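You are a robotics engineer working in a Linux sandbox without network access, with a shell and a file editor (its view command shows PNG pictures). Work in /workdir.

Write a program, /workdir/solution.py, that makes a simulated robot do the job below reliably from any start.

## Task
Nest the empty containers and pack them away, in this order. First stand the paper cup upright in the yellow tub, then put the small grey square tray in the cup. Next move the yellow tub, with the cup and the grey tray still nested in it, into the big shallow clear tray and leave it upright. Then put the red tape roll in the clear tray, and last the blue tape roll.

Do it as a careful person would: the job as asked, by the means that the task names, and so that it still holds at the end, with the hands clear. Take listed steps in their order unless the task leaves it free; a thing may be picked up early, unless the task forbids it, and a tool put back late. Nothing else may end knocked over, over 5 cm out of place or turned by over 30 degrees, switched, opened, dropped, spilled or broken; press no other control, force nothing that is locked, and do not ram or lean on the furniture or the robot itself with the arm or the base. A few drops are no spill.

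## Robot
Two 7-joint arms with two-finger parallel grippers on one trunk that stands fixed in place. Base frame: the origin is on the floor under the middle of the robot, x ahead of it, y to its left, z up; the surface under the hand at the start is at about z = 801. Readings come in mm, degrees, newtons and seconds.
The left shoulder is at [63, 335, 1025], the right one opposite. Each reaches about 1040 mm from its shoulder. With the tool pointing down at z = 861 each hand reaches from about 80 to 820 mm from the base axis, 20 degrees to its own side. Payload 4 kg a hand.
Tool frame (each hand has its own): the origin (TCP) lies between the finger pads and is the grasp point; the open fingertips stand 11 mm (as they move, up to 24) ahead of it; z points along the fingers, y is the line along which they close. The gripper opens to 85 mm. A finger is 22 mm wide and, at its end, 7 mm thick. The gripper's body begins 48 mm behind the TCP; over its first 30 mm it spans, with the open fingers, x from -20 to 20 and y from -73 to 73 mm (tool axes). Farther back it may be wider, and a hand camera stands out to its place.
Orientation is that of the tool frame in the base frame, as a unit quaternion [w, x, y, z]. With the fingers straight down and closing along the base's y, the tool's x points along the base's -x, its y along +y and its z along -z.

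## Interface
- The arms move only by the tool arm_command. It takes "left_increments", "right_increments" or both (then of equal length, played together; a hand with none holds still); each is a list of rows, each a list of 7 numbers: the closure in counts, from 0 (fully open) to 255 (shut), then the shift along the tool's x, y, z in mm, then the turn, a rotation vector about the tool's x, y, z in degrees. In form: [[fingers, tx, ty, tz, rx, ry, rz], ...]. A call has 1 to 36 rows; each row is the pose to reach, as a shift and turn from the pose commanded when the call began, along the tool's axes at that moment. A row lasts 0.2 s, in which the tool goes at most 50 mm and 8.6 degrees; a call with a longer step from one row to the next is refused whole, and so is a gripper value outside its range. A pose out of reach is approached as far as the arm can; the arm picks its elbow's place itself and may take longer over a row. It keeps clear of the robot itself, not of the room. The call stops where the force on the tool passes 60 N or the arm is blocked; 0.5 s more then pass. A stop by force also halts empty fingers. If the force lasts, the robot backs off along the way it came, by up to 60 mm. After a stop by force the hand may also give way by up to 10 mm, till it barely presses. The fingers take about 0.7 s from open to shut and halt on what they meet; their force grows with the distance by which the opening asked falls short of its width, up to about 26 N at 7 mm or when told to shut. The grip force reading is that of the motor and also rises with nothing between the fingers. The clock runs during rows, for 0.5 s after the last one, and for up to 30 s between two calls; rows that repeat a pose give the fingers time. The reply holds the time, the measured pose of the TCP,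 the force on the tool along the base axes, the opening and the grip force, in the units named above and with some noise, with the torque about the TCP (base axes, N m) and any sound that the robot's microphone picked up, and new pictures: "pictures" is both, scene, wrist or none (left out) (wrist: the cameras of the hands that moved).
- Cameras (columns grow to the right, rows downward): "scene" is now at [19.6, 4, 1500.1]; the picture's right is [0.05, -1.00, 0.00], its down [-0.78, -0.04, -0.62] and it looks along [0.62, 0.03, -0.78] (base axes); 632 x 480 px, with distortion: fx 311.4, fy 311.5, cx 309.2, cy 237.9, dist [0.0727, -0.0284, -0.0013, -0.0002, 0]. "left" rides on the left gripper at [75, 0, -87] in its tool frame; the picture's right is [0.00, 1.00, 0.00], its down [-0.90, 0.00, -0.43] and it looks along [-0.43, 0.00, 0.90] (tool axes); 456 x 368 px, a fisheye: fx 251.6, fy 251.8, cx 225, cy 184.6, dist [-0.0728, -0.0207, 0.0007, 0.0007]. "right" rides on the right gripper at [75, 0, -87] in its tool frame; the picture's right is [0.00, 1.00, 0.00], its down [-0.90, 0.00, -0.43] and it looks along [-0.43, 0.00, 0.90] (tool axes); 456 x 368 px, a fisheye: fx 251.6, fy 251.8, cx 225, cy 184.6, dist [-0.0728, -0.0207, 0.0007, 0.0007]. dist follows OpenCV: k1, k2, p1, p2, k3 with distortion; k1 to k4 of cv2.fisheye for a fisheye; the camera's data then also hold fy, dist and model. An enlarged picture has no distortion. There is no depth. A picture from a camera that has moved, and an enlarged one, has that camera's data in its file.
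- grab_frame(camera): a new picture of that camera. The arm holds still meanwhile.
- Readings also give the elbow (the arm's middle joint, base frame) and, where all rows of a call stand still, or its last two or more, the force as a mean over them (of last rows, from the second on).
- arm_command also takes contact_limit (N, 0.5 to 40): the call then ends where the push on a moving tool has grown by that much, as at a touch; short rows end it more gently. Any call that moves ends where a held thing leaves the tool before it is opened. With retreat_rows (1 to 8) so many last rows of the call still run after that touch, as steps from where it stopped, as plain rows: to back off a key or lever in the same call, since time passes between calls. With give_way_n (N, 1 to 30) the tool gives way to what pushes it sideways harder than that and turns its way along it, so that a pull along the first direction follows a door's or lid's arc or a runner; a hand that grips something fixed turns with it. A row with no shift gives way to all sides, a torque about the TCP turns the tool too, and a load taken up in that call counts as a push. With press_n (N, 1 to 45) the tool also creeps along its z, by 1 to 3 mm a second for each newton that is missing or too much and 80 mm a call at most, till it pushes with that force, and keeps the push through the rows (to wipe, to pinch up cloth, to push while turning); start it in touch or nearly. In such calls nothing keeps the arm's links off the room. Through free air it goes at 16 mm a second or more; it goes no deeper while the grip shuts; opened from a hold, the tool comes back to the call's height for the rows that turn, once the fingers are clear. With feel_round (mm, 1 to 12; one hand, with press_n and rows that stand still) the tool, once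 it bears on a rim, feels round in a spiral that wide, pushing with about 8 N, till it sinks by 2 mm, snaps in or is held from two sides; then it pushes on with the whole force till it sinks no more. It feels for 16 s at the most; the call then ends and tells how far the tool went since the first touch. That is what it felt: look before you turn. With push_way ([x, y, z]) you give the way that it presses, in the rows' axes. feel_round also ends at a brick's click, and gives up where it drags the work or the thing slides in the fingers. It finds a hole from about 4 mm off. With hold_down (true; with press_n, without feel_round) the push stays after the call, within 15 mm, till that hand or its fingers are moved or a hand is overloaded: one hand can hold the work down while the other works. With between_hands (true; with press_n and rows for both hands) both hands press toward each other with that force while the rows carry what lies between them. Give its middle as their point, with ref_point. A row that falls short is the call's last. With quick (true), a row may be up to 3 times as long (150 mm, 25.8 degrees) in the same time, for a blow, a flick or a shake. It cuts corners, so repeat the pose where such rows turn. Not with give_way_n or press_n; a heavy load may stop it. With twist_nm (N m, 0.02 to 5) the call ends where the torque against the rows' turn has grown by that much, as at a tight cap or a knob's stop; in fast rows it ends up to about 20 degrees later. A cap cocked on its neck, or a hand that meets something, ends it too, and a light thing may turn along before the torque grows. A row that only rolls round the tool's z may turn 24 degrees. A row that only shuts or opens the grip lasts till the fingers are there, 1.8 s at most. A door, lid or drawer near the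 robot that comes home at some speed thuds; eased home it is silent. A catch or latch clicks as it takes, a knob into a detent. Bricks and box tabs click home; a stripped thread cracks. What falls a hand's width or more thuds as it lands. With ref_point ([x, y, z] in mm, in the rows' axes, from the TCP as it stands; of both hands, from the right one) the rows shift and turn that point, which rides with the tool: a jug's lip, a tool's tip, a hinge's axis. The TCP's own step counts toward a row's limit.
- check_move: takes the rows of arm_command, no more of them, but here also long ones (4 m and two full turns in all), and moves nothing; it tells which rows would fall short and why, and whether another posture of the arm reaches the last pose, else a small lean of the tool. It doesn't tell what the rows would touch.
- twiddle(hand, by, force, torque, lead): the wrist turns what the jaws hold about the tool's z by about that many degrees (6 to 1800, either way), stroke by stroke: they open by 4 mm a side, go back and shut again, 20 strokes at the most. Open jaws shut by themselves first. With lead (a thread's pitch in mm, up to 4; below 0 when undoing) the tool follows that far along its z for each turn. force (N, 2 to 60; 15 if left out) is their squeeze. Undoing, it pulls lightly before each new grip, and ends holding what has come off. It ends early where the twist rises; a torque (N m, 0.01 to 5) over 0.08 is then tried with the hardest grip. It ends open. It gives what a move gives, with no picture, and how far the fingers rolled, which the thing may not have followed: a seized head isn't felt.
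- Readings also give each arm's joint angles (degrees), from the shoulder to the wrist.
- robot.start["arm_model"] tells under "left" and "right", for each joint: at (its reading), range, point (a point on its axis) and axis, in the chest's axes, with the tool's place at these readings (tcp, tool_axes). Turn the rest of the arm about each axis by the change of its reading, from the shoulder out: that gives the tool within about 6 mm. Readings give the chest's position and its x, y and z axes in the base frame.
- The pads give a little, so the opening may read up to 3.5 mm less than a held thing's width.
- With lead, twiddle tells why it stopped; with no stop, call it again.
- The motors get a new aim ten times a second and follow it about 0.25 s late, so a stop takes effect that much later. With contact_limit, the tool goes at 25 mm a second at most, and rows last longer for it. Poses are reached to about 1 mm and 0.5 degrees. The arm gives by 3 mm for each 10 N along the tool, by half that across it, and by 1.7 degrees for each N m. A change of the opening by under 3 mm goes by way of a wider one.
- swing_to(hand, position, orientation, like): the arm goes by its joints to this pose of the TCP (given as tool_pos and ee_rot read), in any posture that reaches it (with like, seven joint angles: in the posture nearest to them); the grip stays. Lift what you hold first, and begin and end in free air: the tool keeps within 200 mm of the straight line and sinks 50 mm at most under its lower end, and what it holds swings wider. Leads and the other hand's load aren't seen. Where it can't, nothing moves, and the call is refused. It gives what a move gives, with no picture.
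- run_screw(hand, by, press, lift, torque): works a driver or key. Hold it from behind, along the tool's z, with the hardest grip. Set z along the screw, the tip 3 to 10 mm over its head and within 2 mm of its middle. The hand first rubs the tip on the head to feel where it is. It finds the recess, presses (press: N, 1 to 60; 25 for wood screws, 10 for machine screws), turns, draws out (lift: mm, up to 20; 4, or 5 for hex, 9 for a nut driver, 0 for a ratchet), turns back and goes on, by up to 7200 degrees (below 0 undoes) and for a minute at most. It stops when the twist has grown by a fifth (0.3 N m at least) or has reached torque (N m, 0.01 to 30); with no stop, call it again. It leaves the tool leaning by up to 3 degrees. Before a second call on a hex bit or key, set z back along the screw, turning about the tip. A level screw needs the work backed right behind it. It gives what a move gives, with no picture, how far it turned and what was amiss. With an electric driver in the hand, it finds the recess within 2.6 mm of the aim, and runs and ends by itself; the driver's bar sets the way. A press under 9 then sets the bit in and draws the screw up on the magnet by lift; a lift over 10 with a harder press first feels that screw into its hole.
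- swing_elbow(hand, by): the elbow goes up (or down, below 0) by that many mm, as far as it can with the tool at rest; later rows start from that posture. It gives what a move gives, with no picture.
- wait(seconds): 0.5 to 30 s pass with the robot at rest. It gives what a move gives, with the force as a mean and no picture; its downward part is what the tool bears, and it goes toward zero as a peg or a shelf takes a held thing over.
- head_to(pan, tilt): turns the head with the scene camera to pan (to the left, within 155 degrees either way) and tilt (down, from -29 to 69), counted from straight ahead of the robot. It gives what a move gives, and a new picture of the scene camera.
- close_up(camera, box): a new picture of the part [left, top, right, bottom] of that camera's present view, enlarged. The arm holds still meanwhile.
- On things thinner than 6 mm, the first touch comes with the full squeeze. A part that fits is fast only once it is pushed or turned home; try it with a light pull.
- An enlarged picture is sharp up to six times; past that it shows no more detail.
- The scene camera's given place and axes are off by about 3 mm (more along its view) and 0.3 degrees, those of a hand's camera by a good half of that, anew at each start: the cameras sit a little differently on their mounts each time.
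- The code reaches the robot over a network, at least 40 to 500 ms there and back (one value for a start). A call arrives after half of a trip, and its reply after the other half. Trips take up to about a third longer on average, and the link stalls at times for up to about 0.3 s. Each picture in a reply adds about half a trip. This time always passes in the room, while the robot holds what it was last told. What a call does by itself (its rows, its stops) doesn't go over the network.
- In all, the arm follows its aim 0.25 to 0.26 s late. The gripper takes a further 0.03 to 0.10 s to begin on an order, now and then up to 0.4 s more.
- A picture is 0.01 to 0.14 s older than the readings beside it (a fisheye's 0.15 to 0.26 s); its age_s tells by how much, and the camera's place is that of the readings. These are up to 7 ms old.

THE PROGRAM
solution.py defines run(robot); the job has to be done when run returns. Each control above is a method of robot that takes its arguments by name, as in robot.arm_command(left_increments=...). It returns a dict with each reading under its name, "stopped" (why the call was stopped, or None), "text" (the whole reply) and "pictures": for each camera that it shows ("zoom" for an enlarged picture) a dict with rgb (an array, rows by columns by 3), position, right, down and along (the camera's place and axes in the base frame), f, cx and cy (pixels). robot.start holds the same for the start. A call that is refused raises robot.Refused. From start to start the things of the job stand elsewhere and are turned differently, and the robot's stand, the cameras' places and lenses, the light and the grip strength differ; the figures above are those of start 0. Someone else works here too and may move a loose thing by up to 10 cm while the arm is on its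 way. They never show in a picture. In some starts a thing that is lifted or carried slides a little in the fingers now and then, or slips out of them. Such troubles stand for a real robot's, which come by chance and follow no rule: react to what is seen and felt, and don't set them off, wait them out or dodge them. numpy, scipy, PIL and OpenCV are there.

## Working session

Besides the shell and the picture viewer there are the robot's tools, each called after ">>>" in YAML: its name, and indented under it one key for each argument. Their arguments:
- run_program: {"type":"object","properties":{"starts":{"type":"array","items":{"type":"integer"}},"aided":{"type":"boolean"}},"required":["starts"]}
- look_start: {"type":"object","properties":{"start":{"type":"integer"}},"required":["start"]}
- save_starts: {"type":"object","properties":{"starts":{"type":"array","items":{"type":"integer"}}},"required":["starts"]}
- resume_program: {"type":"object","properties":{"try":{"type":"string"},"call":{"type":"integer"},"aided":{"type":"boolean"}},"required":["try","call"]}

Start 0 reads:
time_s: 0.0
left_tool_pos: [344.1, 152.5, 1203.2]
left_ee_rot: [0.0, 0.0, 1.0, 0.0]
left_ft_force: [0.2, -0.4, 0.9]
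left_wrist_torque: [0.02, -0.01, 0.0]
left_gripper_width: 85.2
left_grasp_force: 0.2
left_joint angles: [32.2, 3.8, 0.4, 73.7, 0.0, 102.5, 148.3]
left_elbow: [86.2, 320.7, 1445.9]
right_tool_pos: [361.2, -105.5, 1177.0]
right_ee_rot: [0.0, 0.0, 1.0, 0.0]
right_ft_force: [0.0, -0.7, 0.4]
right_wrist_torque: [-0.01, 0.0, 0.02]
right_gripper_width: 85.4
right_grasp_force: 0.1
right_joint angles: [36.1, 8.8, -0.5, 72.8, 0.1, 98.4, 143.4]
right_elbow: [113.7, -296.3, 1442.5]
chest position: [0.1, -0.0, 1024.9]
chest axes: [[1.0, -0.0002, 0.0], [0.0002, 1.0, 0.0], [0.0, 0.0, 1.0]]
head pan, tilt: [3.0, 51.3]
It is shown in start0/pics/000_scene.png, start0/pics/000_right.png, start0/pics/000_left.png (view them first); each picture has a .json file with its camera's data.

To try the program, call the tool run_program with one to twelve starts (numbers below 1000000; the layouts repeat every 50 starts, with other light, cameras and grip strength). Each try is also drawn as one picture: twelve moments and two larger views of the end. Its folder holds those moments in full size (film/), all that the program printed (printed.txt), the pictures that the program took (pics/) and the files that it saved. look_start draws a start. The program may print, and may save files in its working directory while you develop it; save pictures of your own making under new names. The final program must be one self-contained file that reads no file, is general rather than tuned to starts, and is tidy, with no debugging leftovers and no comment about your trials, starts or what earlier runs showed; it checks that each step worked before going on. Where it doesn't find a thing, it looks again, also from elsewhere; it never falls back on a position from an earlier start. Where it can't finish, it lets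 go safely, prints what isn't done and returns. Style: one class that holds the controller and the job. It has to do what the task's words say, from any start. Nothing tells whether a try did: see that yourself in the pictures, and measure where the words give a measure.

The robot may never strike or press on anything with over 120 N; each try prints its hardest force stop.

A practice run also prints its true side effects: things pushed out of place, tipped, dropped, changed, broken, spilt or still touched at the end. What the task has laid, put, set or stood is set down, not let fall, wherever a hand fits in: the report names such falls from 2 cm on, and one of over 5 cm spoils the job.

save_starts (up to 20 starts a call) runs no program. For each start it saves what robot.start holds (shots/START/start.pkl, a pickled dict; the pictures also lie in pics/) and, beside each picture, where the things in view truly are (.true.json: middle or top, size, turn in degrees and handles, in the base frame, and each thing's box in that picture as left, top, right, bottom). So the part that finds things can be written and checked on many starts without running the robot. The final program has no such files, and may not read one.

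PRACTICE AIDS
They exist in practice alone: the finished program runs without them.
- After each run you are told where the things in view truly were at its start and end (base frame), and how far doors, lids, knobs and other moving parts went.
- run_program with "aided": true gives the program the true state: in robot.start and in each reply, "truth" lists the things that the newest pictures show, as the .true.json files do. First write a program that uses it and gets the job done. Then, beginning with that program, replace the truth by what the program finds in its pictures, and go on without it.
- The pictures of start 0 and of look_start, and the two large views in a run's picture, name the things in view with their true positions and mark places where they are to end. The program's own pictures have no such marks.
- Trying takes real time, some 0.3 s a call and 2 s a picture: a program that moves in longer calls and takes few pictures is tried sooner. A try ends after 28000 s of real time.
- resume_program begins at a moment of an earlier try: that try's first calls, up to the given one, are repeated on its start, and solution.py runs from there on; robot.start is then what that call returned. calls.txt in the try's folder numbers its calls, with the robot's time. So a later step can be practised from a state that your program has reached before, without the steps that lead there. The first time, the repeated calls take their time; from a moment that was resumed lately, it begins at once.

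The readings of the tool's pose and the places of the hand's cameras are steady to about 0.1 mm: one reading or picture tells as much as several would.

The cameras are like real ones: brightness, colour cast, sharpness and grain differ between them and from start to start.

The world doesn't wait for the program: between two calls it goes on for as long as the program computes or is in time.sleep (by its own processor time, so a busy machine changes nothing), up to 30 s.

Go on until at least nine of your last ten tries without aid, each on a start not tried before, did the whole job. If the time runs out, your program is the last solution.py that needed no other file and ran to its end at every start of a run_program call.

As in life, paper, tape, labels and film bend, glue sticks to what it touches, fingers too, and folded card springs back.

```bash
cd /workdir && ls -laR . | head -50 && cat start0/pics/*.json; nproc; python3 -c "import cv2, scipy, numpy; print(cv2.__version__, scipy.__version__, numpy.__version__)"; pip list 2>/dev/null | head -80
```

```text
.:
total 16
drwxr-xr-x  4 agent agent 4096 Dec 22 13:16 .
drwxr-xr-x 22 root  root  4096 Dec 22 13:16 ..
drwxr-xr-x  2 agent agent 4096 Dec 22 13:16 pics
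drwxr-xr-x  3 agent agent 4096 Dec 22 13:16 start0

./pics:
total 8
drwxr-xr-x 2 agent agent 4096 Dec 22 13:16 .
drwxr-xr-x 4 agent agent 4096 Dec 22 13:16 ..

./start0:
total 12
drwxr-xr-x 3 agent agent 4096 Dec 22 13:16 .
drwxr-xr-x 4 agent agent 4096 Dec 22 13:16 ..
drwxr-xr-x 2 agent agent 4096 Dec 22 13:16 pics

./start0/pics:
total 848
drwxr-xr-x 2 agent agent   4096 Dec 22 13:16 .
drwxr-xr-x 3 agent agent   4096 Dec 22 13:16 ..
-rw-r--r-- 1 agent agent    272 Jan  1  1970 000_left.json
-rw-r--r-- 1 agent agent 227383 Jan  1  1970 000_left.png
-rw-r--r-- 1 agent agent    273 Jan  1  1970 000_right.json
-rw-r--r-- 1 agent agent 210292 Jan  1  1970 000_right.png
-rw-r--r-- 1 agent agent    273 Jan  1  1970 000_scene.json
-rw-r--r-- 1 agent agent 404301 Jan  1  1970 000_scene.png
{"position": [269.3, 154.0, 1291.0], "right": [0.0017, 1.0, -0.0004], "down": [0.9025, -0.0014, 0.4306], "along": [0.4306, -0.0011, -0.9025], "f": 251.6, "cx": 225.0, "cy": 184.6, "fy": 251.8, "dist": [-0.0728, -0.0207, 0.0007, 0.0007], "model": "fisheye", "age_s": 0.247}{"position": [285.9, -104.8, 1264.2], "right": [0.0018, 1.0, -0.0004], "down": [0.9027, -0.0015, 0.4303], "along": [0.4303, -0.0011, -0.9027], "f": 251.6, "cx": 225.0, "cy": 184.6, "fy": 251.8, "dist": [-0.0728, -0.0207, 0.0007, 0.0007], "model": "fisheye", "age_s": 0.253}{"position": [19.6, 4.0, 1500.1], "right": [0.0517, -0.9987, 0.0], "down": [-0.7799, -0.0404, -0.6246], "along": [0.6238, 0.0323, -0.7809], "f": 311.4, "cx": 309.2, "cy": 237.9, "fy": 311.5, "dist": [0.0727, -0.0284, -0.0013, -0.0002, 0], "model": "radial", "age_s": 0.041}2
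4.12.0 1.16.1 2.3.5
```

View /workdir/start0/pics/000_scene.png

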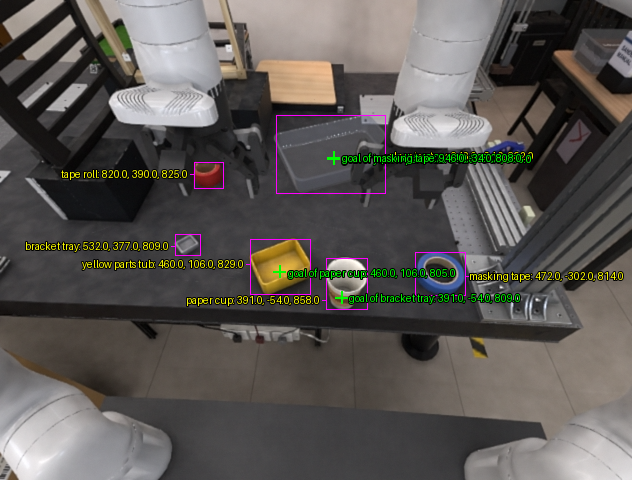

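View /workdir/start0/pics/000_right.png

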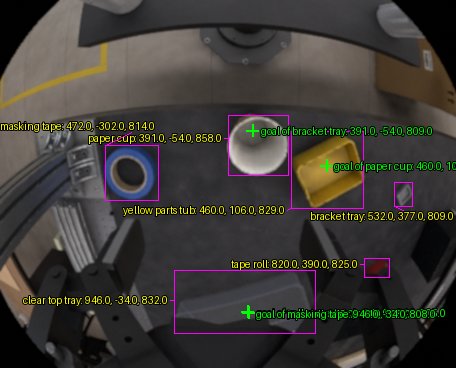

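View /workdir/start0/pics/000_left.png

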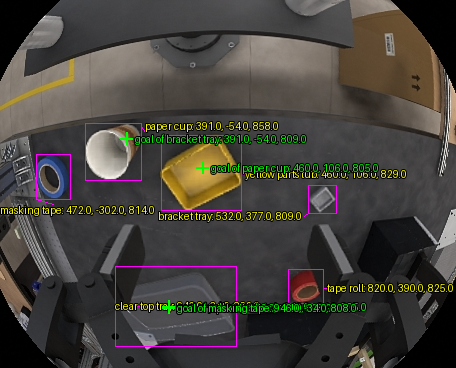

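>>> save_starts:
  starts: [0,1,2,3,4,5,6,7,8,9,10,11,12,13,14,15,16,17,18,19]

```text
shots/0: start.pkl, pics/000_scene.true.json, pics/000_right.true.json, pics/000_left.true.json
shots/1: start.pkl, pics/000_scene.true.json, pics/000_right.true.json, pics/000_left.true.json
shots/2: start.pkl, pics/000_scene.true.json, pics/000_right.true.json, pics/000_left.true.json
shots/3: start.pkl, pics/000_scene.true.json, pics/000_right.true.json, pics/000_left.true.json
shots/4: start.pkl, pics/000_scene.true.json, pics/000_right.true.json, pics/000_left.true.json
shots/5: start.pkl, pics/000_scene.true.json, pics/000_right.true.json, pics/000_left.true.json
shots/6: start.pkl, pics/000_scene.true.json, pics/000_right.true.json, pics/000_left.true.json
shots/7: start.pkl, pics/000_scene.true.json, pics/000_right.true.json, pics/000_left.true.json
shots/8: start.pkl, pics/000_scene.true.json, pics/000_right.true.json, pics/000_left.true.json
shots/9: start.pkl, pics/000_scene.true.json, pics/000_right.true.json, pics/000_left.true.json
shots/10: start.pkl, pics/000_scene.true.json, pics/000_right.true.json, pics/000_left.true.json
shots/11: start.pkl, pics/000_scene.true.json, pics/000_right.true.json, pics/000_left.true.json
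shots/12: start.pkl, pics/000_scene.true.json, pics/000_right.true.json, pics/000_left.true.json
shots/13: start.pkl, pics/000_scene.true.json, pics/000_right.true.json, pics/000_left.true.json
shots/14: start.pkl, pics/000_scene.true.json, pics/000_right.true.json, pics/000_left.true.json
shots/15: start.pkl, pics/000_scene.true.json, pics/000_right.true.json, pics/000_left.true.json
shots/16: start.pkl, pics/000_scene.true.json, pics/000_right.true.json, pics/000_left.true.json
shots/17: start.pkl, pics/000_scene.true.json, pics/000_right.true.json, pics/000_left.true.json
shots/18: start.pkl, pics/000_scene.true.json, pics/000_right.true.json, pics/000_left.true.json
shots/19: start.pkl, pics/000_scene.true.json, pics/000_right.true.json, pics/000_left.true.json
```

```bash
cd /workdir; ls -R shots | head -30; cat shots/0/pics/*scene*.true.json; python3 -m pip list 2>/dev/null; python3 --version; free -g
```

```text
shots:
0
1
10
11
12
13
14
15
16
17
18
19
2
3
4
5
6
7
8
9

shots/0:
pics
start.pkl

shots/0/pics:
000_left.json
000_left.png
000_left.true.json
{"time_s": 0.0, "things": [{"name": "paper cup", "centre": [391.0, -54.0, 858.0], "size": [90.0, 88.0, 112.0], "yaw": 94.0, "tilt": 0, "foot_top_z": [801.0, 914.0], "box": [326, 258, 367, 309]}, {"name": "count tub", "top": [460.0, 106.0, 805.0], "size": [124.0, 94.0], "yaw": -61.0}, {"name": "bracket tray", "centre": [532.0, 377.0, 809.0], "size": [46.0, 50.0, 16.0], "yaw": 44.0, "tilt": 0, "foot_top_z": [801.0, 817.0], "box": [175, 234, 200, 255]}, {"name": "yellow parts tub", "centre": [460.0, 106.0, 829.0], "size": [130.0, 100.0, 55.0], "yaw": -61.0, "tilt": 0, "foot_top_z": [801.0, 856.0], "box": [250, 239, 310, 294]}, {"name": "tub tray", "top": [946.0, -34.0, 805.0], "size": [360.0, 250.0], "yaw": 113.0}, {"name":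 "tape roll", "centre": [820.0, 390.0, 825.0], "size": [90.0, 86.0, 48.0], "yaw": 71.0, "tilt": 0, "foot_top_z": [801.0, 849.0], "box": [194, 162, 223, 188]}, {"name": "clear top tray", "centre": [946.0, -34.0, 832.0], "size": [370.0, 260.0, 62.0], "yaw": 113.0, "tilt": 0, "foot_top_z": [801.0, 863.0], "box": [276, 115, 385, 193]}, {"name": "masking tape", "centre": [472.0, -302.0, 814.0], "size": [112.0, 112.0, 25.0], "yaw": 129.0, "tilt": 0, "foot_top_z": [801.0, 826.0], "box": [415, 252, 465, 295]}]}Python 3.13.15
               total        used        free      shared  buff/cache   available
Mem:               3           0           3           0           0           3
Swap:              0           0           0
```

```bash
cd /workdir && python3 -c "
import pickle, json, numpy as np
s=pickle.load(open('shots/0/start.pkl','rb'))
for k,v in s.items():
    if k=='pictures':
        for c,p in v.items(): print(c,{a:(b.shape if a=='rgb' else b) for a,b in p.items()})
    else: print(k,repr(v))
for i in range(20):
    s=pickle.load(open(f'shots/{i}/start.pkl','rb'))
    print(i,s['left_tool_pos'],s['right_tool_pos'],s['chest position'],s['head pan, tilt'],s['pictures']['scene']['position'])
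    th={}
    for c in ['scene','left','right']:
        for t in json.load(open(f'shots/{i}/pics/000_{c}.true.json'))['things']: th[t['name']]=t
    for n,t in sorted(th.items()):
        print('   ',n,t.get('centre',t.get('top')),t['size'],t['yaw'],t.get('tilt'),t.get('foot_top_z'))
"

```

```text
stopped None
text 'time_s: 0.0\nleft_tool_pos: [344.1, 152.5, 1203.2]\nleft_ee_rot: [0.0, 0.0, 1.0, 0.0]\nleft_ft_force: [0.2, -0.4, 0.9]\nleft_wrist_torque: [0.02, -0.01, 0.0]\nleft_gripper_width: 85.2\nleft_grasp_force: 0.2\nleft_joint angles: [32.2, 3.8, 0.4, 73.7, 0.0, 102.5, 148.3]\nleft_elbow: [86.2, 320.7, 1445.9]\nright_tool_pos: [361.2, -105.5, 1177.0]\nright_ee_rot: [0.0, 0.0, 1.0, 0.0]\nright_ft_force: [0.0, -0.7, 0.4]\nright_wrist_torque: [-0.01, 0.0, 0.02]\nright_gripper_width: 85.4\nright_grasp_force: 0.1\nright_joint angles: [36.1, 8.8, -0.5, 72.8, 0.1, 98.4, 143.4]\nright_elbow: [113.7, -296.3, 1442.5]\nchest position: [0.1, -0.0, 1024.9]\nchest axes: [[1.0, -0.0002, 0.0], [0.0002, 1.0, 0.0], [0.0, 0.0, 1.0]]\nhead pan, tilt: [3.0, 51.3]'
time_s 0.0
left_tool_pos [344.1, 152.5, 1203.2]
left_ee_rot [0.0, 0.0, 1.0, 0.0]
left_ft_force [0.2, -0.4, 0.9]
left_wrist_torque [0.02, -0.01, 0.0]
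left_gripper_width 85.2
left_grasp_force 0.2
left_joint angles [32.2, 3.8, 0.4, 73.7, 0.0, 102.5, 148.3]
left_elbow [86.2, 320.7, 1445.9]
right_tool_pos [361.2, -105.5, 1177.0]
right_ee_rot [0.0, 0.0, 1.0, 0.0]
right_ft_force [0.0, -0.7, 0.4]
right_wrist_torque [-0.01, 0.0, 0.02]
right_gripper_width 85.4
right_grasp_force 0.1
right_joint angles [36.1, 8.8, -0.5, 72.8, 0.1, 98.4, 143.4]
right_elbow [113.7, -296.3, 1442.5]
chest position [0.1, -0.0, 1024.9]
chest axes [[1.0, -0.0002, 0.0], [0.0002, 1.0, 0.0], [0.0, 0.0, 1.0]]
head pan, tilt [3.0, 51.3]
scene {'position': array([  19.6,    4. , 1500.1]), 'right': array([ 0.0517, -0.9987,  0.    ]), 'down': array([-0.7799, -0.0404, -0.6246]), 'along': array([ 0.6238,  0.0323, -0.7809]), 'f': 311.4, 'cx': 309.2, 'cy': 237.9, 'fy': 311.5, 'dist': array([ 0.0727, -0.0284, -0.0013, -0.0002,  0.    ]), 'model': 'radial', 'age_s': 0.041, 'rgb': (480, 632, 3)}
right {'position': array([ 285.9, -104.8, 1264.2]), 'right': array([ 1.8e-03,  1.0e+00, -4.0e-04]), 'down': array([ 0.9027, -0.0015,  0.4303]), 'along': array([ 0.4303, -0.0011, -0.9027]), 'f': 251.6, 'cx': 225.0, 'cy': 184.6, 'fy': 251.8, 'dist': array([-0.0728, -0.0207,  0.0007,  0.0007]), 'model': 'fisheye', 'age_s': 0.253, 'rgb': (368, 456, 3)}
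left {'position': array([ 269.3,  154. , 1291. ]), 'right': array([ 1.7e-03,  1.0e+00, -4.0e-04]), 'down': array([ 0.9025, -0.0014,  0.4306]), 'along': array([ 0.4306, -0.0011, -0.9025]), 'f': 251.6, 'cx': 225.0, 'cy': 184.6, 'fy': 251.8, 'dist': array([-0.0728, -0.0207,  0.0007,  0.0007]), 'model': 'fisheye', 'age_s': 0.247, 'rgb': (368, 456, 3)}
arm_model {'left': {'at': [32.16, 3.79, 0.43, 73.71, -0.03, 102.5, 148.27], 'range': [[-175.0, 175.0], [-126.0, 126.0], [-175.0, 175.0], [2.0, 145.0], [-175.0, 175.0], [-117.0, 117.0], [-175.0, 175.0]], 'point': [[60.0, 330.0, -128.4], [62.9, 334.5, 0.0], [78.0, 332.5, 209.9], [86.4, 319.7, 419.8], [256.1, 207.3, 465.0], [344.0, 152.7, 487.9], [343.9, 152.6, 320.4]], 'axis': [[0.0, 0.0, -1.0], [0.5323, 0.8465, 0.0], [0.0559, -0.0352, 0.9978], [0.526, 0.8505, 0.0005], [0.8303, -0.5136, 0.2165], [0.5261, 0.8504, 0.0], [0.0, 0.0, -1.0]], 'slides': [False, False, False, False, False, False, False], 'tcp': [343.9, 152.5, 178.4], 'tool_axes': [[-1.0, 0.0002, 0.0], [0.0002, 1.0, 0.0], [0.0, 0.0, -1.0]]}, 'right': {'at': [36.09, 8.83, -0.5, 72.77, 0.08, 98.39, 143.41], 'range': [[-175.0, 175.0], [-126.0, 126.0], [-175.0, 175.0], [2.0, 145.0], [-175.0, 175.0], [-117.0, 117.0], [-175.0, 175.0]], 'point': [[60.0, -330.0, -128.4], [63.2, -334.3, 0.0], [93.0, -320.5, 207.9], [115.3, -296.3, 415.8], [277.1, -168.3, 446.2], [361.2, -105.8, 461.7], [361.1, -105.6, 294.2]], 'axis': [[0.0, 0.0, 1.0], [-0.589, 0.8081, 0.0], [-0.1241, -0.0904, -0.9881], [-0.596, 0.803, 0.0014], [-0.7945, -0.5894, -0.146], [-0.5958, 0.8031, 0.0001], [0.0, -0.0001, 1.0]], 'slides': [False, False, False, False, False, False, False], 'tcp': [361.1, -105.6, 152.2], 'tool_axes': [[-1.0, 0.0003, 0.0], [0.0003, 1.0, 0.0001], [0.0, 0.0001, -1.0]]}}
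0 [344.1, 152.5, 1203.2] [361.2, -105.5, 1177.0] [0.1, -0.0, 1024.9] [3.0, 51.3] [  19.6    4.  1500.1]
    bracket tray [532.0, 377.0, 809.0] [46.0, 50.0, 16.0] 44.0 0 [801.0, 817.0]
    clear top tray [946.0, -34.0, 832.0] [370.0, 260.0, 62.0] 113.0 0 [801.0, 863.0]
    count tub [460.0, 106.0, 805.0] [124.0, 94.0] -61.0 None None
    masking tape [472.0, -302.0, 814.0] [112.0, 112.0, 25.0] 129.0 0 [801.0, 826.0]
    paper cup [391.0, -54.0, 858.0] [90.0, 88.0, 112.0] 94.0 0 [801.0, 914.0]
    tape roll [820.0, 390.0, 825.0] [90.0, 86.0, 48.0] 71.0 0 [801.0, 849.0]
    tub tray [946.0, -34.0, 805.0] [360.0, 250.0] 113.0 None None
    yellow parts tub [460.0, 106.0, 829.0] [130.0, 100.0, 55.0] -61.0 0 [801.0, 856.0]
1 [444.7, 116.6, 1134.3] [395.6, -234.2, 1167.0] [0.1, 0.1, 1024.8] [2.5, 48.5] [  22.3    3.4 1504. ]
    bracket tray [462.0, 63.0, 809.0] [46.0, 50.0, 16.0] -41.0 0 [801.0, 817.0]
    clear top tray [986.0, -238.0, 832.0] [370.0, 260.0, 62.0] 108.0 0 [801.0, 863.0]
    count tub [588.0, 69.0, 805.0] [124.0, 94.0] 14.0 None None
    masking tape [550.0, -355.0, 814.0] [112.0, 112.0, 25.0] -22.0 0 [801.0, 826.0]
    paper cup [538.0, -162.0, 858.0] [90.0, 88.0, 112.0] 27.0 0 [801.0, 914.0]
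    tape roll [684.0, 381.0, 825.0] [90.0, 86.0, 48.0] -18.0 0 [801.0, 849.0]
    tub tray [986.0, -238.0, 805.0] [360.0, 250.0] 108.0 None None
    yellow parts tub [588.0, 69.0, 829.0] [130.0, 100.0, 55.0] 14.0 0 [801.0, 856.0]
2 [327.0, 185.8, 1224.2] [339.8, -161.3, 1179.1] [0.2, 0.0, 1024.9] [3.6, 48.7] [  22.     4.8 1503.6]
    bracket tray [292.0, 227.0, 809.0] [46.0, 50.0, 16.0] 98.0 0 [801.0, 817.0]
    clear top tray [804.0, -113.0, 832.0] [370.0, 260.0, 62.0] 160.0 0 [801.0, 863.0]
    count tub [380.0, 69.0, 805.0] [124.0, 94.0] 157.0 None None
    masking tape [301.0, -281.0, 814.0] [112.0, 112.0, 25.0] -104.0 0 [801.0, 826.0]
    paper cup [454.0, -79.0, 858.0] [90.0, 88.0, 112.0] 180.0 0 [801.0, 914.0]
    tape roll [484.0, 379.0, 825.0] [90.0, 86.0, 48.0] -123.0 0 [801.0, 849.0]
    tub tray [804.0, -113.0, 805.0] [360.0, 250.0] 160.0 None None
    yellow parts tub [380.0, 69.0, 829.0] [130.0, 100.0, 55.0] 157.0 0 [801.0, 856.0]
3 [385.6, 250.8, 1191.4] [347.4, -144.4, 1179.5] [-0.1, -0.0, 1024.8] [5.3, 48.9] [  21.6    7.3 1503.4]
    bracket tray [516.0, 347.0, 809.0] [46.0, 50.0, 16.0] 7.0 0 [801.0, 817.0]
    clear top tray [1002.0, -35.0, 832.0] [370.0, 260.0, 62.0] -17.0 0 [801.0, 863.0]
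    count tub [425.0, 168.0, 805.0] [124.0, 94.0] -124.0 None None
    masking tape [580.0, -283.0, 814.0] [112.0, 112.0, 25.0] -49.0 0 [801.0, 826.0]
    paper cup [495.0, -100.0, 858.0] [90.0, 88.0, 112.0] 162.0 0 [801.0, 914.0]
    tape roll [623.0, 325.0, 825.0] [90.0, 86.0, 48.0] -6.0 0 [801.0, 849.0]
    tub tray [1002.0, -35.0, 805.0] [360.0, 250.0] -17.0 None None
    yellow parts tub [425.0, 168.0, 829.0] [130.0, 100.0, 55.0] -124.0 0 [801.0, 856.0]
4 [357.1, 118.3, 1178.0] [413.4, -201.5, 1167.5] [0.0, 0.1, 1024.8] [-11.1, 49.8] [  19.8  -14.8 1502.2]
    bracket tray [593.0, 172.0, 809.0] [46.0, 50.0, 16.0] 43.0 0 [801.0, 817.0]
    clear top tray [860.0, -158.0, 832.0] [370.0, 260.0, 62.0] -114.0 0 [801.0, 863.0]
    count tub [507.0, -27.0, 805.0] [124.0, 94.0] -2.0 None None
    masking tape [425.0, -307.0, 814.0] [112.0, 112.0, 25.0] 77.0 0 [801.0, 826.0]
    paper cup [481.0, -162.0, 858.0] [90.0, 88.0, 112.0] 22.0 0 [801.0, 914.0]
    tape roll [711.0, 301.0, 825.0] [90.0, 86.0, 48.0] -82.0 0 [801.0, 849.0]
    tub tray [860.0, -158.0, 805.0] [360.0, 250.0] -114.0 None None
    yellow parts tub [507.0, -27.0, 829.0] [130.0, 100.0, 55.0] -2.0 0 [801.0, 856.0]
5 [444.1, 119.0, 1104.9] [418.2, -191.2, 1140.5] [-0.0, -0.0, 1024.7] [1.9, 50.7] [  20.3    2.4 1501. ]
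    bracket tray [569.0, 185.0, 809.0] [46.0, 50.0, 16.0] 36.0 0 [801.0, 817.0]
    clear top tray [960.0, -35.0, 832.0] [370.0, 260.0, 62.0] -177.0 0 [801.0, 863.0]
    count tub [555.0, -34.0, 805.0] [124.0, 94.0] -95.0 None None
    masking tape [406.0, -345.0, 814.0] [112.0, 112.0, 25.0] 164.0 0 [801.0, 826.0]
    paper cup [450.0, -201.0, 858.0] [90.0, 88.0, 112.0] -36.0 0 [801.0, 914.0]
    tape roll [710.0, 437.0, 825.0] [90.0, 86.0, 48.0] 83.0 0 [801.0, 849.0]
    tub tray [960.0, -35.0, 805.0] [360.0, 250.0] -177.0 None None
    yellow parts tub [555.0, -34.0, 829.0] [130.0, 100.0, 55.0] -95.0 0 [801.0, 856.0]
6 [414.0, 200.1, 1104.9] [412.3, -203.5, 1168.7] [0.3, 0.0, 1024.8] [3.1, 39.2] [  29.4    4.6 1517.3]
    bracket tray [509.0, 258.0, 809.0] [46.0, 50.0, 16.0] -2.0 0 [801.0, 817.0]
    clear top tray [978.0, -164.0, 832.0] [370.0, 260.0, 62.0] 45.0 0 [801.0, 863.0]
    count tub [541.0, 7.0, 805.0] [124.0, 94.0] -117.0 None None
    masking tape [602.0, -336.0, 814.0] [112.0, 112.0, 25.0] -146.0 0 [801.0, 826.0]
    paper cup [517.0, -145.0, 858.0] [90.0, 88.0, 112.0] 68.0 0 [801.0, 914.0]
    tape roll [741.0, 423.0, 825.0] [90.0, 86.0, 48.0] 123.0 0 [801.0, 849.0]
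    tub tray [978.0, -164.0, 805.0] [360.0, 250.0] 45.0 None None
    yellow parts tub [541.0, 7.0, 829.0] [130.0, 100.0, 55.0] -117.0 0 [801.0, 856.0]
7 [440.6, 131.9, 1126.7] [411.6, -205.1, 1138.3] [0.0, -0.2, 1024.9] [-11.5, 47.5] [  21.7  -15.8 1505.4]
    bracket tray [584.0, 227.0, 809.0] [46.0, 50.0, 16.0] 179.0 0 [801.0, 817.0]
    clear top tray [918.0, -59.0, 832.0] [370.0, 260.0, 62.0] -155.0 0 [801.0, 863.0]
    count tub [603.0, -122.0, 805.0] [124.0, 94.0] 89.0 None None
    masking tape [409.0, -165.0, 814.0] [112.0, 112.0, 25.0] -44.0 0 [801.0, 826.0]
    paper cup [437.0, -351.0, 858.0] [90.0, 88.0, 112.0] -124.0 0 [801.0, 914.0]
    tape roll [736.0, 238.0, 825.0] [90.0, 86.0, 48.0] 86.0 0 [801.0, 849.0]
    tub tray [918.0, -59.0, 805.0] [360.0, 250.0] -155.0 None None
    yellow parts tub [603.0, -122.0, 829.0] [130.0, 100.0, 55.0] 89.0 0 [801.0, 856.0]
8 [456.4, 56.0, 1179.8] [358.4, -288.6, 1189.8] [0.0, 0.1, 1024.9] [-22.5, 48.5] [  16.4  -30.  1504. ]
    bracket tray [383.0, 1.0, 809.0] [46.0, 50.0, 16.0] -94.0 0 [801.0, 817.0]
    clear top tray [915.0, -209.0, 832.0] [370.0, 260.0, 62.0] -165.0 0 [801.0, 863.0]
    count tub [597.0, -45.0, 805.0] [124.0, 94.0] 168.0 None None
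    masking tape [466.0, -417.0, 814.0] [112.0, 112.0, 25.0] 9.0 0 [801.0, 826.0]
    paper cup [416.0, -127.0, 858.0] [90.0, 88.0, 112.0] -104.0 0 [801.0, 914.0]
    tape roll [767.0, 174.0, 825.0] [90.0, 86.0, 48.0] 7.0 0 [801.0, 849.0]
    tub tray [915.0, -209.0, 805.0] [360.0, 250.0] -165.0 None None
    yellow parts tub [597.0, -45.0, 829.0] [130.0, 100.0, 55.0] 168.0 0 [801.0, 856.0]
9 [365.5, 89.1, 1181.5] [335.6, -169.8, 1195.8] [0.0, -0.0, 1024.8] [-18.5, 51.1] [  16.   -24.1 1500.5]
    bracket tray [546.0, 157.0, 809.0] [46.0, 50.0, 16.0] -150.0 0 [801.0, 817.0]
    clear top tray [925.0, -246.0, 832.0] [370.0, 260.0, 62.0] -92.0 0 [801.0, 863.0]
    count tub [484.0, 14.0, 805.0] [124.0, 94.0] -180.0 None None
    masking tape [476.0, -374.0, 814.0] [112.0, 112.0, 25.0] -111.0 0 [801.0, 826.0]
    paper cup [566.0, -204.0, 858.0] [90.0, 88.0, 112.0] -130.0 0 [801.0, 914.0]
    tape roll [830.0, 135.0, 825.0] [90.0, 86.0, 48.0] 54.0 0 [801.0, 849.0]
    tub tray [925.0, -246.0, 805.0] [360.0, 250.0] -92.0 None None
    yellow parts tub [484.0, 14.0, 829.0] [130.0, 100.0, 55.0] -180.0 0 [801.0, 856.0]
10 [455.3, 61.7, 1158.2] [366.2, -277.3, 1149.3] [-0.0, 0.1, 1024.9] [-1.2, 52.9] [  18.9   -1.5 1497.4]
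    bracket tray [407.0, 137.0, 809.0] [46.0, 50.0, 16.0] 9.0 0 [801.0, 817.0]
    clear top tray [978.0, -143.0, 832.0] [370.0, 260.0, 62.0] -125.0 0 [801.0, 863.0]
    count tub [414.0, -41.0, 805.0] [124.0, 94.0] 103.0 None None
    masking tape [542.0, -328.0, 814.0] [112.0, 112.0, 25.0] 101.0 0 [801.0, 826.0]
    paper cup [402.0, -252.0, 858.0] [90.0, 88.0, 112.0] 67.0 0 [801.0, 914.0]
    tape roll [712.0, 179.0, 825.0] [90.0, 86.0, 48.0] -11.0 0 [801.0, 849.0]
    tub tray [978.0, -143.0, 805.0] [360.0, 250.0] -125.0 None None
    yellow parts tub [414.0, -41.0, 829.0] [130.0, 100.0, 55.0] 103.0 0 [801.0, 856.0]
11 [452.2, 81.8, 1104.9] [309.2, -214.4, 1229.7] [-0.0, -0.1, 1024.8] [-16.9, 51.6] [  16.3  -22.  1499.8]
    bracket tray [552.0, 46.0, 809.0] [46.0, 50.0, 16.0] -12.0 0 [801.0, 817.0]
    clear top tray [757.0, -132.0, 832.0] [370.0, 260.0, 62.0] 93.0 0 [801.0, 863.0]
    count tub [404.0, -70.0, 805.0] [124.0, 94.0] 110.0 None None
    masking tape [455.0, -350.0, 814.0] [112.0, 112.0, 25.0] -101.0 0 [801.0, 826.0]
    paper cup [548.0, -111.0, 858.0] [90.0, 88.0, 112.0] 174.0 0 [801.0, 914.0]
    tape roll [784.0, 248.0, 825.0] [90.0, 86.0, 48.0] -89.0 0 [801.0, 849.0]
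    tub tray [757.0, -132.0, 805.0] [360.0, 250.0] 93.0 None None
    yellow parts tub [404.0, -70.0, 829.0] [130.0, 100.0, 55.0] 110.0 0 [801.0, 856.0]
12 [371.4, 59.6, 1192.6] [359.3, -286.9, 1174.6] [0.1, -0.0, 1024.8] [-3.2, 46.3] [  24.1   -4.6 1507. ]
    bracket tray [473.0, 67.0, 809.0] [46.0, 50.0, 16.0] -150.0 0 [801.0, 817.0]
    clear top tray [934.0, -141.0, 832.0] [370.0, 260.0, 62.0] 120.0 0 [801.0, 863.0]
    count tub [547.0, -144.0, 805.0] [124.0, 94.0] 116.0 None None
    masking tape [627.0, -349.0, 814.0] [112.0, 112.0, 25.0] 144.0 0 [801.0, 826.0]
    paper cup [468.0, -373.0, 858.0] [90.0, 88.0, 112.0] -10.0 0 [801.0, 914.0]
    tape roll [704.0, 369.0, 825.0] [90.0, 86.0, 48.0] 81.0 0 [801.0, 849.0]
    tub tray [934.0, -141.0, 805.0] [360.0, 250.0] 120.0 None None
    yellow parts tub [547.0, -144.0, 829.0] [130.0, 100.0, 55.0] 116.0 0 [801.0, 856.0]
13 [359.0, 111.7, 1172.1] [331.4, -177.4, 1212.2] [0.1, 0.1, 1024.7] [1.6, 51.3] [  19.8    2.2 1500.3]
    bracket tray [566.0, 114.0, 809.0] [46.0, 50.0, 16.0] 109.0 0 [801.0, 817.0]
    clear top tray [973.0, -93.0, 832.0] [370.0, 260.0, 62.0] 56.0 0 [801.0, 863.0]
    count tub [411.0, 32.0, 805.0] [124.0, 94.0] 179.0 None None
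    masking tape [596.0, -306.0, 814.0] [112.0, 112.0, 25.0] -89.0 0 [801.0, 826.0]
    paper cup [396.0, -263.0, 858.0] [90.0, 88.0, 112.0] -38.0 0 [801.0, 914.0]
    tape roll [707.0, 304.0, 825.0] [90.0, 86.0, 48.0] 74.0 0 [801.0, 849.0]
    tub tray [973.0, -93.0, 805.0] [360.0, 250.0] 56.0 None None
    yellow parts tub [411.0, 32.0, 829.0] [130.0, 100.0, 55.0] 179.0 0 [801.0, 856.0]
14 [396.1, 233.7, 1177.8] [342.1, -156.6, 1177.8] [-0.1, -0.1, 1024.9] [3.3, 48.0] [  22.7    4.5 1504.7]
    bracket tray [433.0, 354.0, 809.0] [46.0, 50.0, 16.0] -29.0 0 [801.0, 817.0]
    clear top tray [801.0, -193.0, 832.0] [370.0, 260.0, 62.0] 8.0 0 [801.0, 863.0]
    count tub [415.0, 162.0, 805.0] [124.0, 94.0] -90.0 None None
    masking tape [483.0, -289.0, 814.0] [112.0, 112.0, 25.0] -66.0 0 [801.0, 826.0]
    paper cup [402.0, -37.0, 858.0] [90.0, 88.0, 112.0] -91.0 0 [801.0, 914.0]
    tape roll [797.0, 276.0, 825.0] [90.0, 86.0, 48.0] 49.0 0 [801.0, 849.0]
    tub tray [801.0, -193.0, 805.0] [360.0, 250.0] 8.0 None None
    yellow parts tub [415.0, 162.0, 829.0] [130.0, 100.0, 55.0] -90.0 0 [801.0, 856.0]
15 [428.0, 168.1, 1152.6] [331.7, -177.7, 1206.2] [0.1, -0.1, 1024.7] [-7.0, 54.7] [  15.9   -8.9 1495.7]
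    bracket tray [444.0, 338.0, 809.0] [46.0, 50.0, 16.0] 79.0 0 [801.0, 817.0]
    clear top tray [880.0, -134.0, 832.0] [370.0, 260.0, 62.0] -156.0 0 [801.0, 863.0]
    count tub [392.0, 45.0, 805.0] [124.0, 94.0] 85.0 None None
    masking tape [401.0, -326.0, 814.0] [112.0, 112.0, 25.0] -130.0 0 [801.0, 826.0]
    paper cup [407.0, -158.0, 858.0] [90.0, 88.0, 112.0] -10.0 0 [801.0, 914.0]
    tape roll [755.0, 301.0, 825.0] [90.0, 86.0, 48.0] 5.0 0 [801.0, 849.0]
    tub tray [880.0, -134.0, 805.0] [360.0, 250.0] -156.0 None None
    yellow parts tub [392.0, 45.0, 829.0] [130.0, 100.0, 55.0] 85.0 0 [801.0, 856.0]
16 [352.8, 130.8, 1189.4] [350.0, -137.9, 1159.0] [0.0, -0.1, 1025.0] [7.4, 48.2] [  22.    10.1 1504.4]
    bracket tray [464.0, 212.0, 809.0] [46.0, 50.0, 16.0] 119.0 0 [801.0, 817.0]
    clear top tray [811.0, -203.0, 832.0] [370.0, 260.0, 62.0] -91.0 0 [801.0, 863.0]
    count tub [498.0, 36.0, 805.0] [124.0, 94.0] 71.0 None None
    masking tape [418.0, -193.0, 814.0] [112.0, 112.0, 25.0] 70.0 0 [801.0, 826.0]
    paper cup [571.0, -169.0, 858.0] [90.0, 88.0, 112.0] 19.0 0 [801.0, 914.0]
    tape roll [636.0, 328.0, 825.0] [90.0, 86.0, 48.0] -166.0 0 [801.0, 849.0]
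    tub tray [811.0, -203.0, 805.0] [360.0, 250.0] -91.0 None None
    yellow parts tub [498.0, 36.0, 829.0] [130.0, 100.0, 55.0] 71.0 0 [801.0, 856.0]
17 [367.2, 81.9, 1161.9] [396.9, -231.9, 1170.1] [-0.0, 0.2, 1024.9] [-17.0, 44.2] [  22.4  -23.9 1510.1]
    bracket tray [475.0, 137.0, 809.0] [46.0, 50.0, 16.0] 139.0 0 [801.0, 817.0]
    clear top tray [902.0, -89.0, 832.0] [370.0, 260.0, 62.0] -103.0 0 [801.0, 863.0]
    count tub [527.0, 16.0, 805.0] [124.0, 94.0] 177.0 None None
    masking tape [419.0, -173.0, 814.0] [112.0, 112.0, 25.0] 23.0 0 [801.0, 826.0]
    paper cup [484.0, -373.0, 858.0] [90.0, 88.0, 112.0] -127.0 0 [801.0, 914.0]
    tape roll [855.0, 199.0, 825.0] [90.0, 86.0, 48.0] -74.0 0 [801.0, 849.0]
    tub tray [902.0, -89.0, 805.0] [360.0, 250.0] -103.0 None None
    yellow parts tub [527.0, 16.0, 829.0] [130.0, 100.0, 55.0] 177.0 0 [801.0, 856.0]
18 [384.2, 252.5, 1188.8] [368.4, -75.3, 1168.1] [0.1, 0.1, 1024.8] [15.3, 53.4] [  15.1   19.5 1497.5]
    bracket tray [581.0, 384.0, 809.0] [46.0, 50.0, 16.0] -97.0 0 [801.0, 817.0]
    clear top tray [902.0, -64.0, 832.0] [370.0, 260.0, 62.0] 45.0 0 [801.0, 863.0]
    count tub [564.0, 119.0, 805.0] [124.0, 94.0] -90.0 None None
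    masking tape [407.0, -173.0, 814.0] [112.0, 112.0, 25.0] -41.0 0 [801.0, 826.0]
    paper cup [446.0, 30.0, 858.0] [90.0, 88.0, 112.0] -3.0 0 [801.0, 914.0]
    tape roll [882.0, 345.0, 825.0] [90.0, 86.0, 48.0] -26.0 0 [801.0, 849.0]
    tub tray [902.0, -64.0, 805.0] [360.0, 250.0] 45.0 None None
    yellow parts tub [564.0, 119.0, 829.0] [130.0, 100.0, 55.0] -90.0 0 [801.0, 856.0]
19 [363.2, 97.3, 1193.6] [405.5, -216.8, 1152.5] [0.2, -0.1, 1024.9] [-13.8, 50.9] [  18.   -18.1 1500.7]
    bracket tray [480.0, 122.0, 809.0] [46.0, 50.0, 16.0] 85.0 0 [801.0, 817.0]
    clear top tray [915.0, -77.0, 832.0] [370.0, 260.0, 62.0] -160.0 0 [801.0, 863.0]
    count tub [507.0, -25.0, 805.0] [124.0, 94.0] -35.0 None None
    masking tape [475.0, -385.0, 814.0] [112.0, 112.0, 25.0] -21.0 0 [801.0, 826.0]
    paper cup [644.0, -365.0, 858.0] [90.0, 88.0, 112.0] -59.0 0 [801.0, 914.0]
    tape roll [698.0, 208.0, 825.0] [90.0, 86.0, 48.0] 134.0 0 [801.0, 849.0]
    tub tray [915.0, -77.0, 805.0] [360.0, 250.0] -160.0 None None
    yellow parts tub [507.0, -25.0, 829.0] [130.0, 100.0, 55.0] -35.0 0 [801.0, 856.0]
```

```bash
cd /workdir && mkdir -p tmp && python3 -c "
import pickle, numpy as np, cv2
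for j in range(0,20,6):
    ims=[]
    for i in range(j,j+6):
        i=min(i,19)
        s=pickle.load(open(f'shots/{i}/start.pkl','rb'))
        im=np.ascontiguousarray(s['pictures']['scene']['rgb'][...,::-1]); print(im.shape)
        cv2.putText(im,str(i),(10,470),0,1,(0,255,0),2)
        ims.append(cv2.resize(im,(632,480)))
    cv2.imwrite(f'tmp/m{j}.png',np.vstack([np.hstack(ims[:3]),np.hstack(ims[3:])]))
"

```

```text
(480, 632, 3)
(480, 632, 3)
(480, 632, 3)
(480, 632, 3)
(480, 632, 3)
(480, 632, 3)
(480, 632, 3)
(480, 632, 3)
(480, 632, 3)
(480, 632, 3)
(480, 632, 3)
(480, 632, 3)
(480, 632, 3)
(480, 632, 3)
(480, 632, 3)
(480, 632, 3)
(480, 632, 3)
(480, 632, 3)
(480, 632, 3)
(480, 632, 3)
(480, 632, 3)
(480, 632, 3)
(480, 632, 3)
(480, 632, 3)
```

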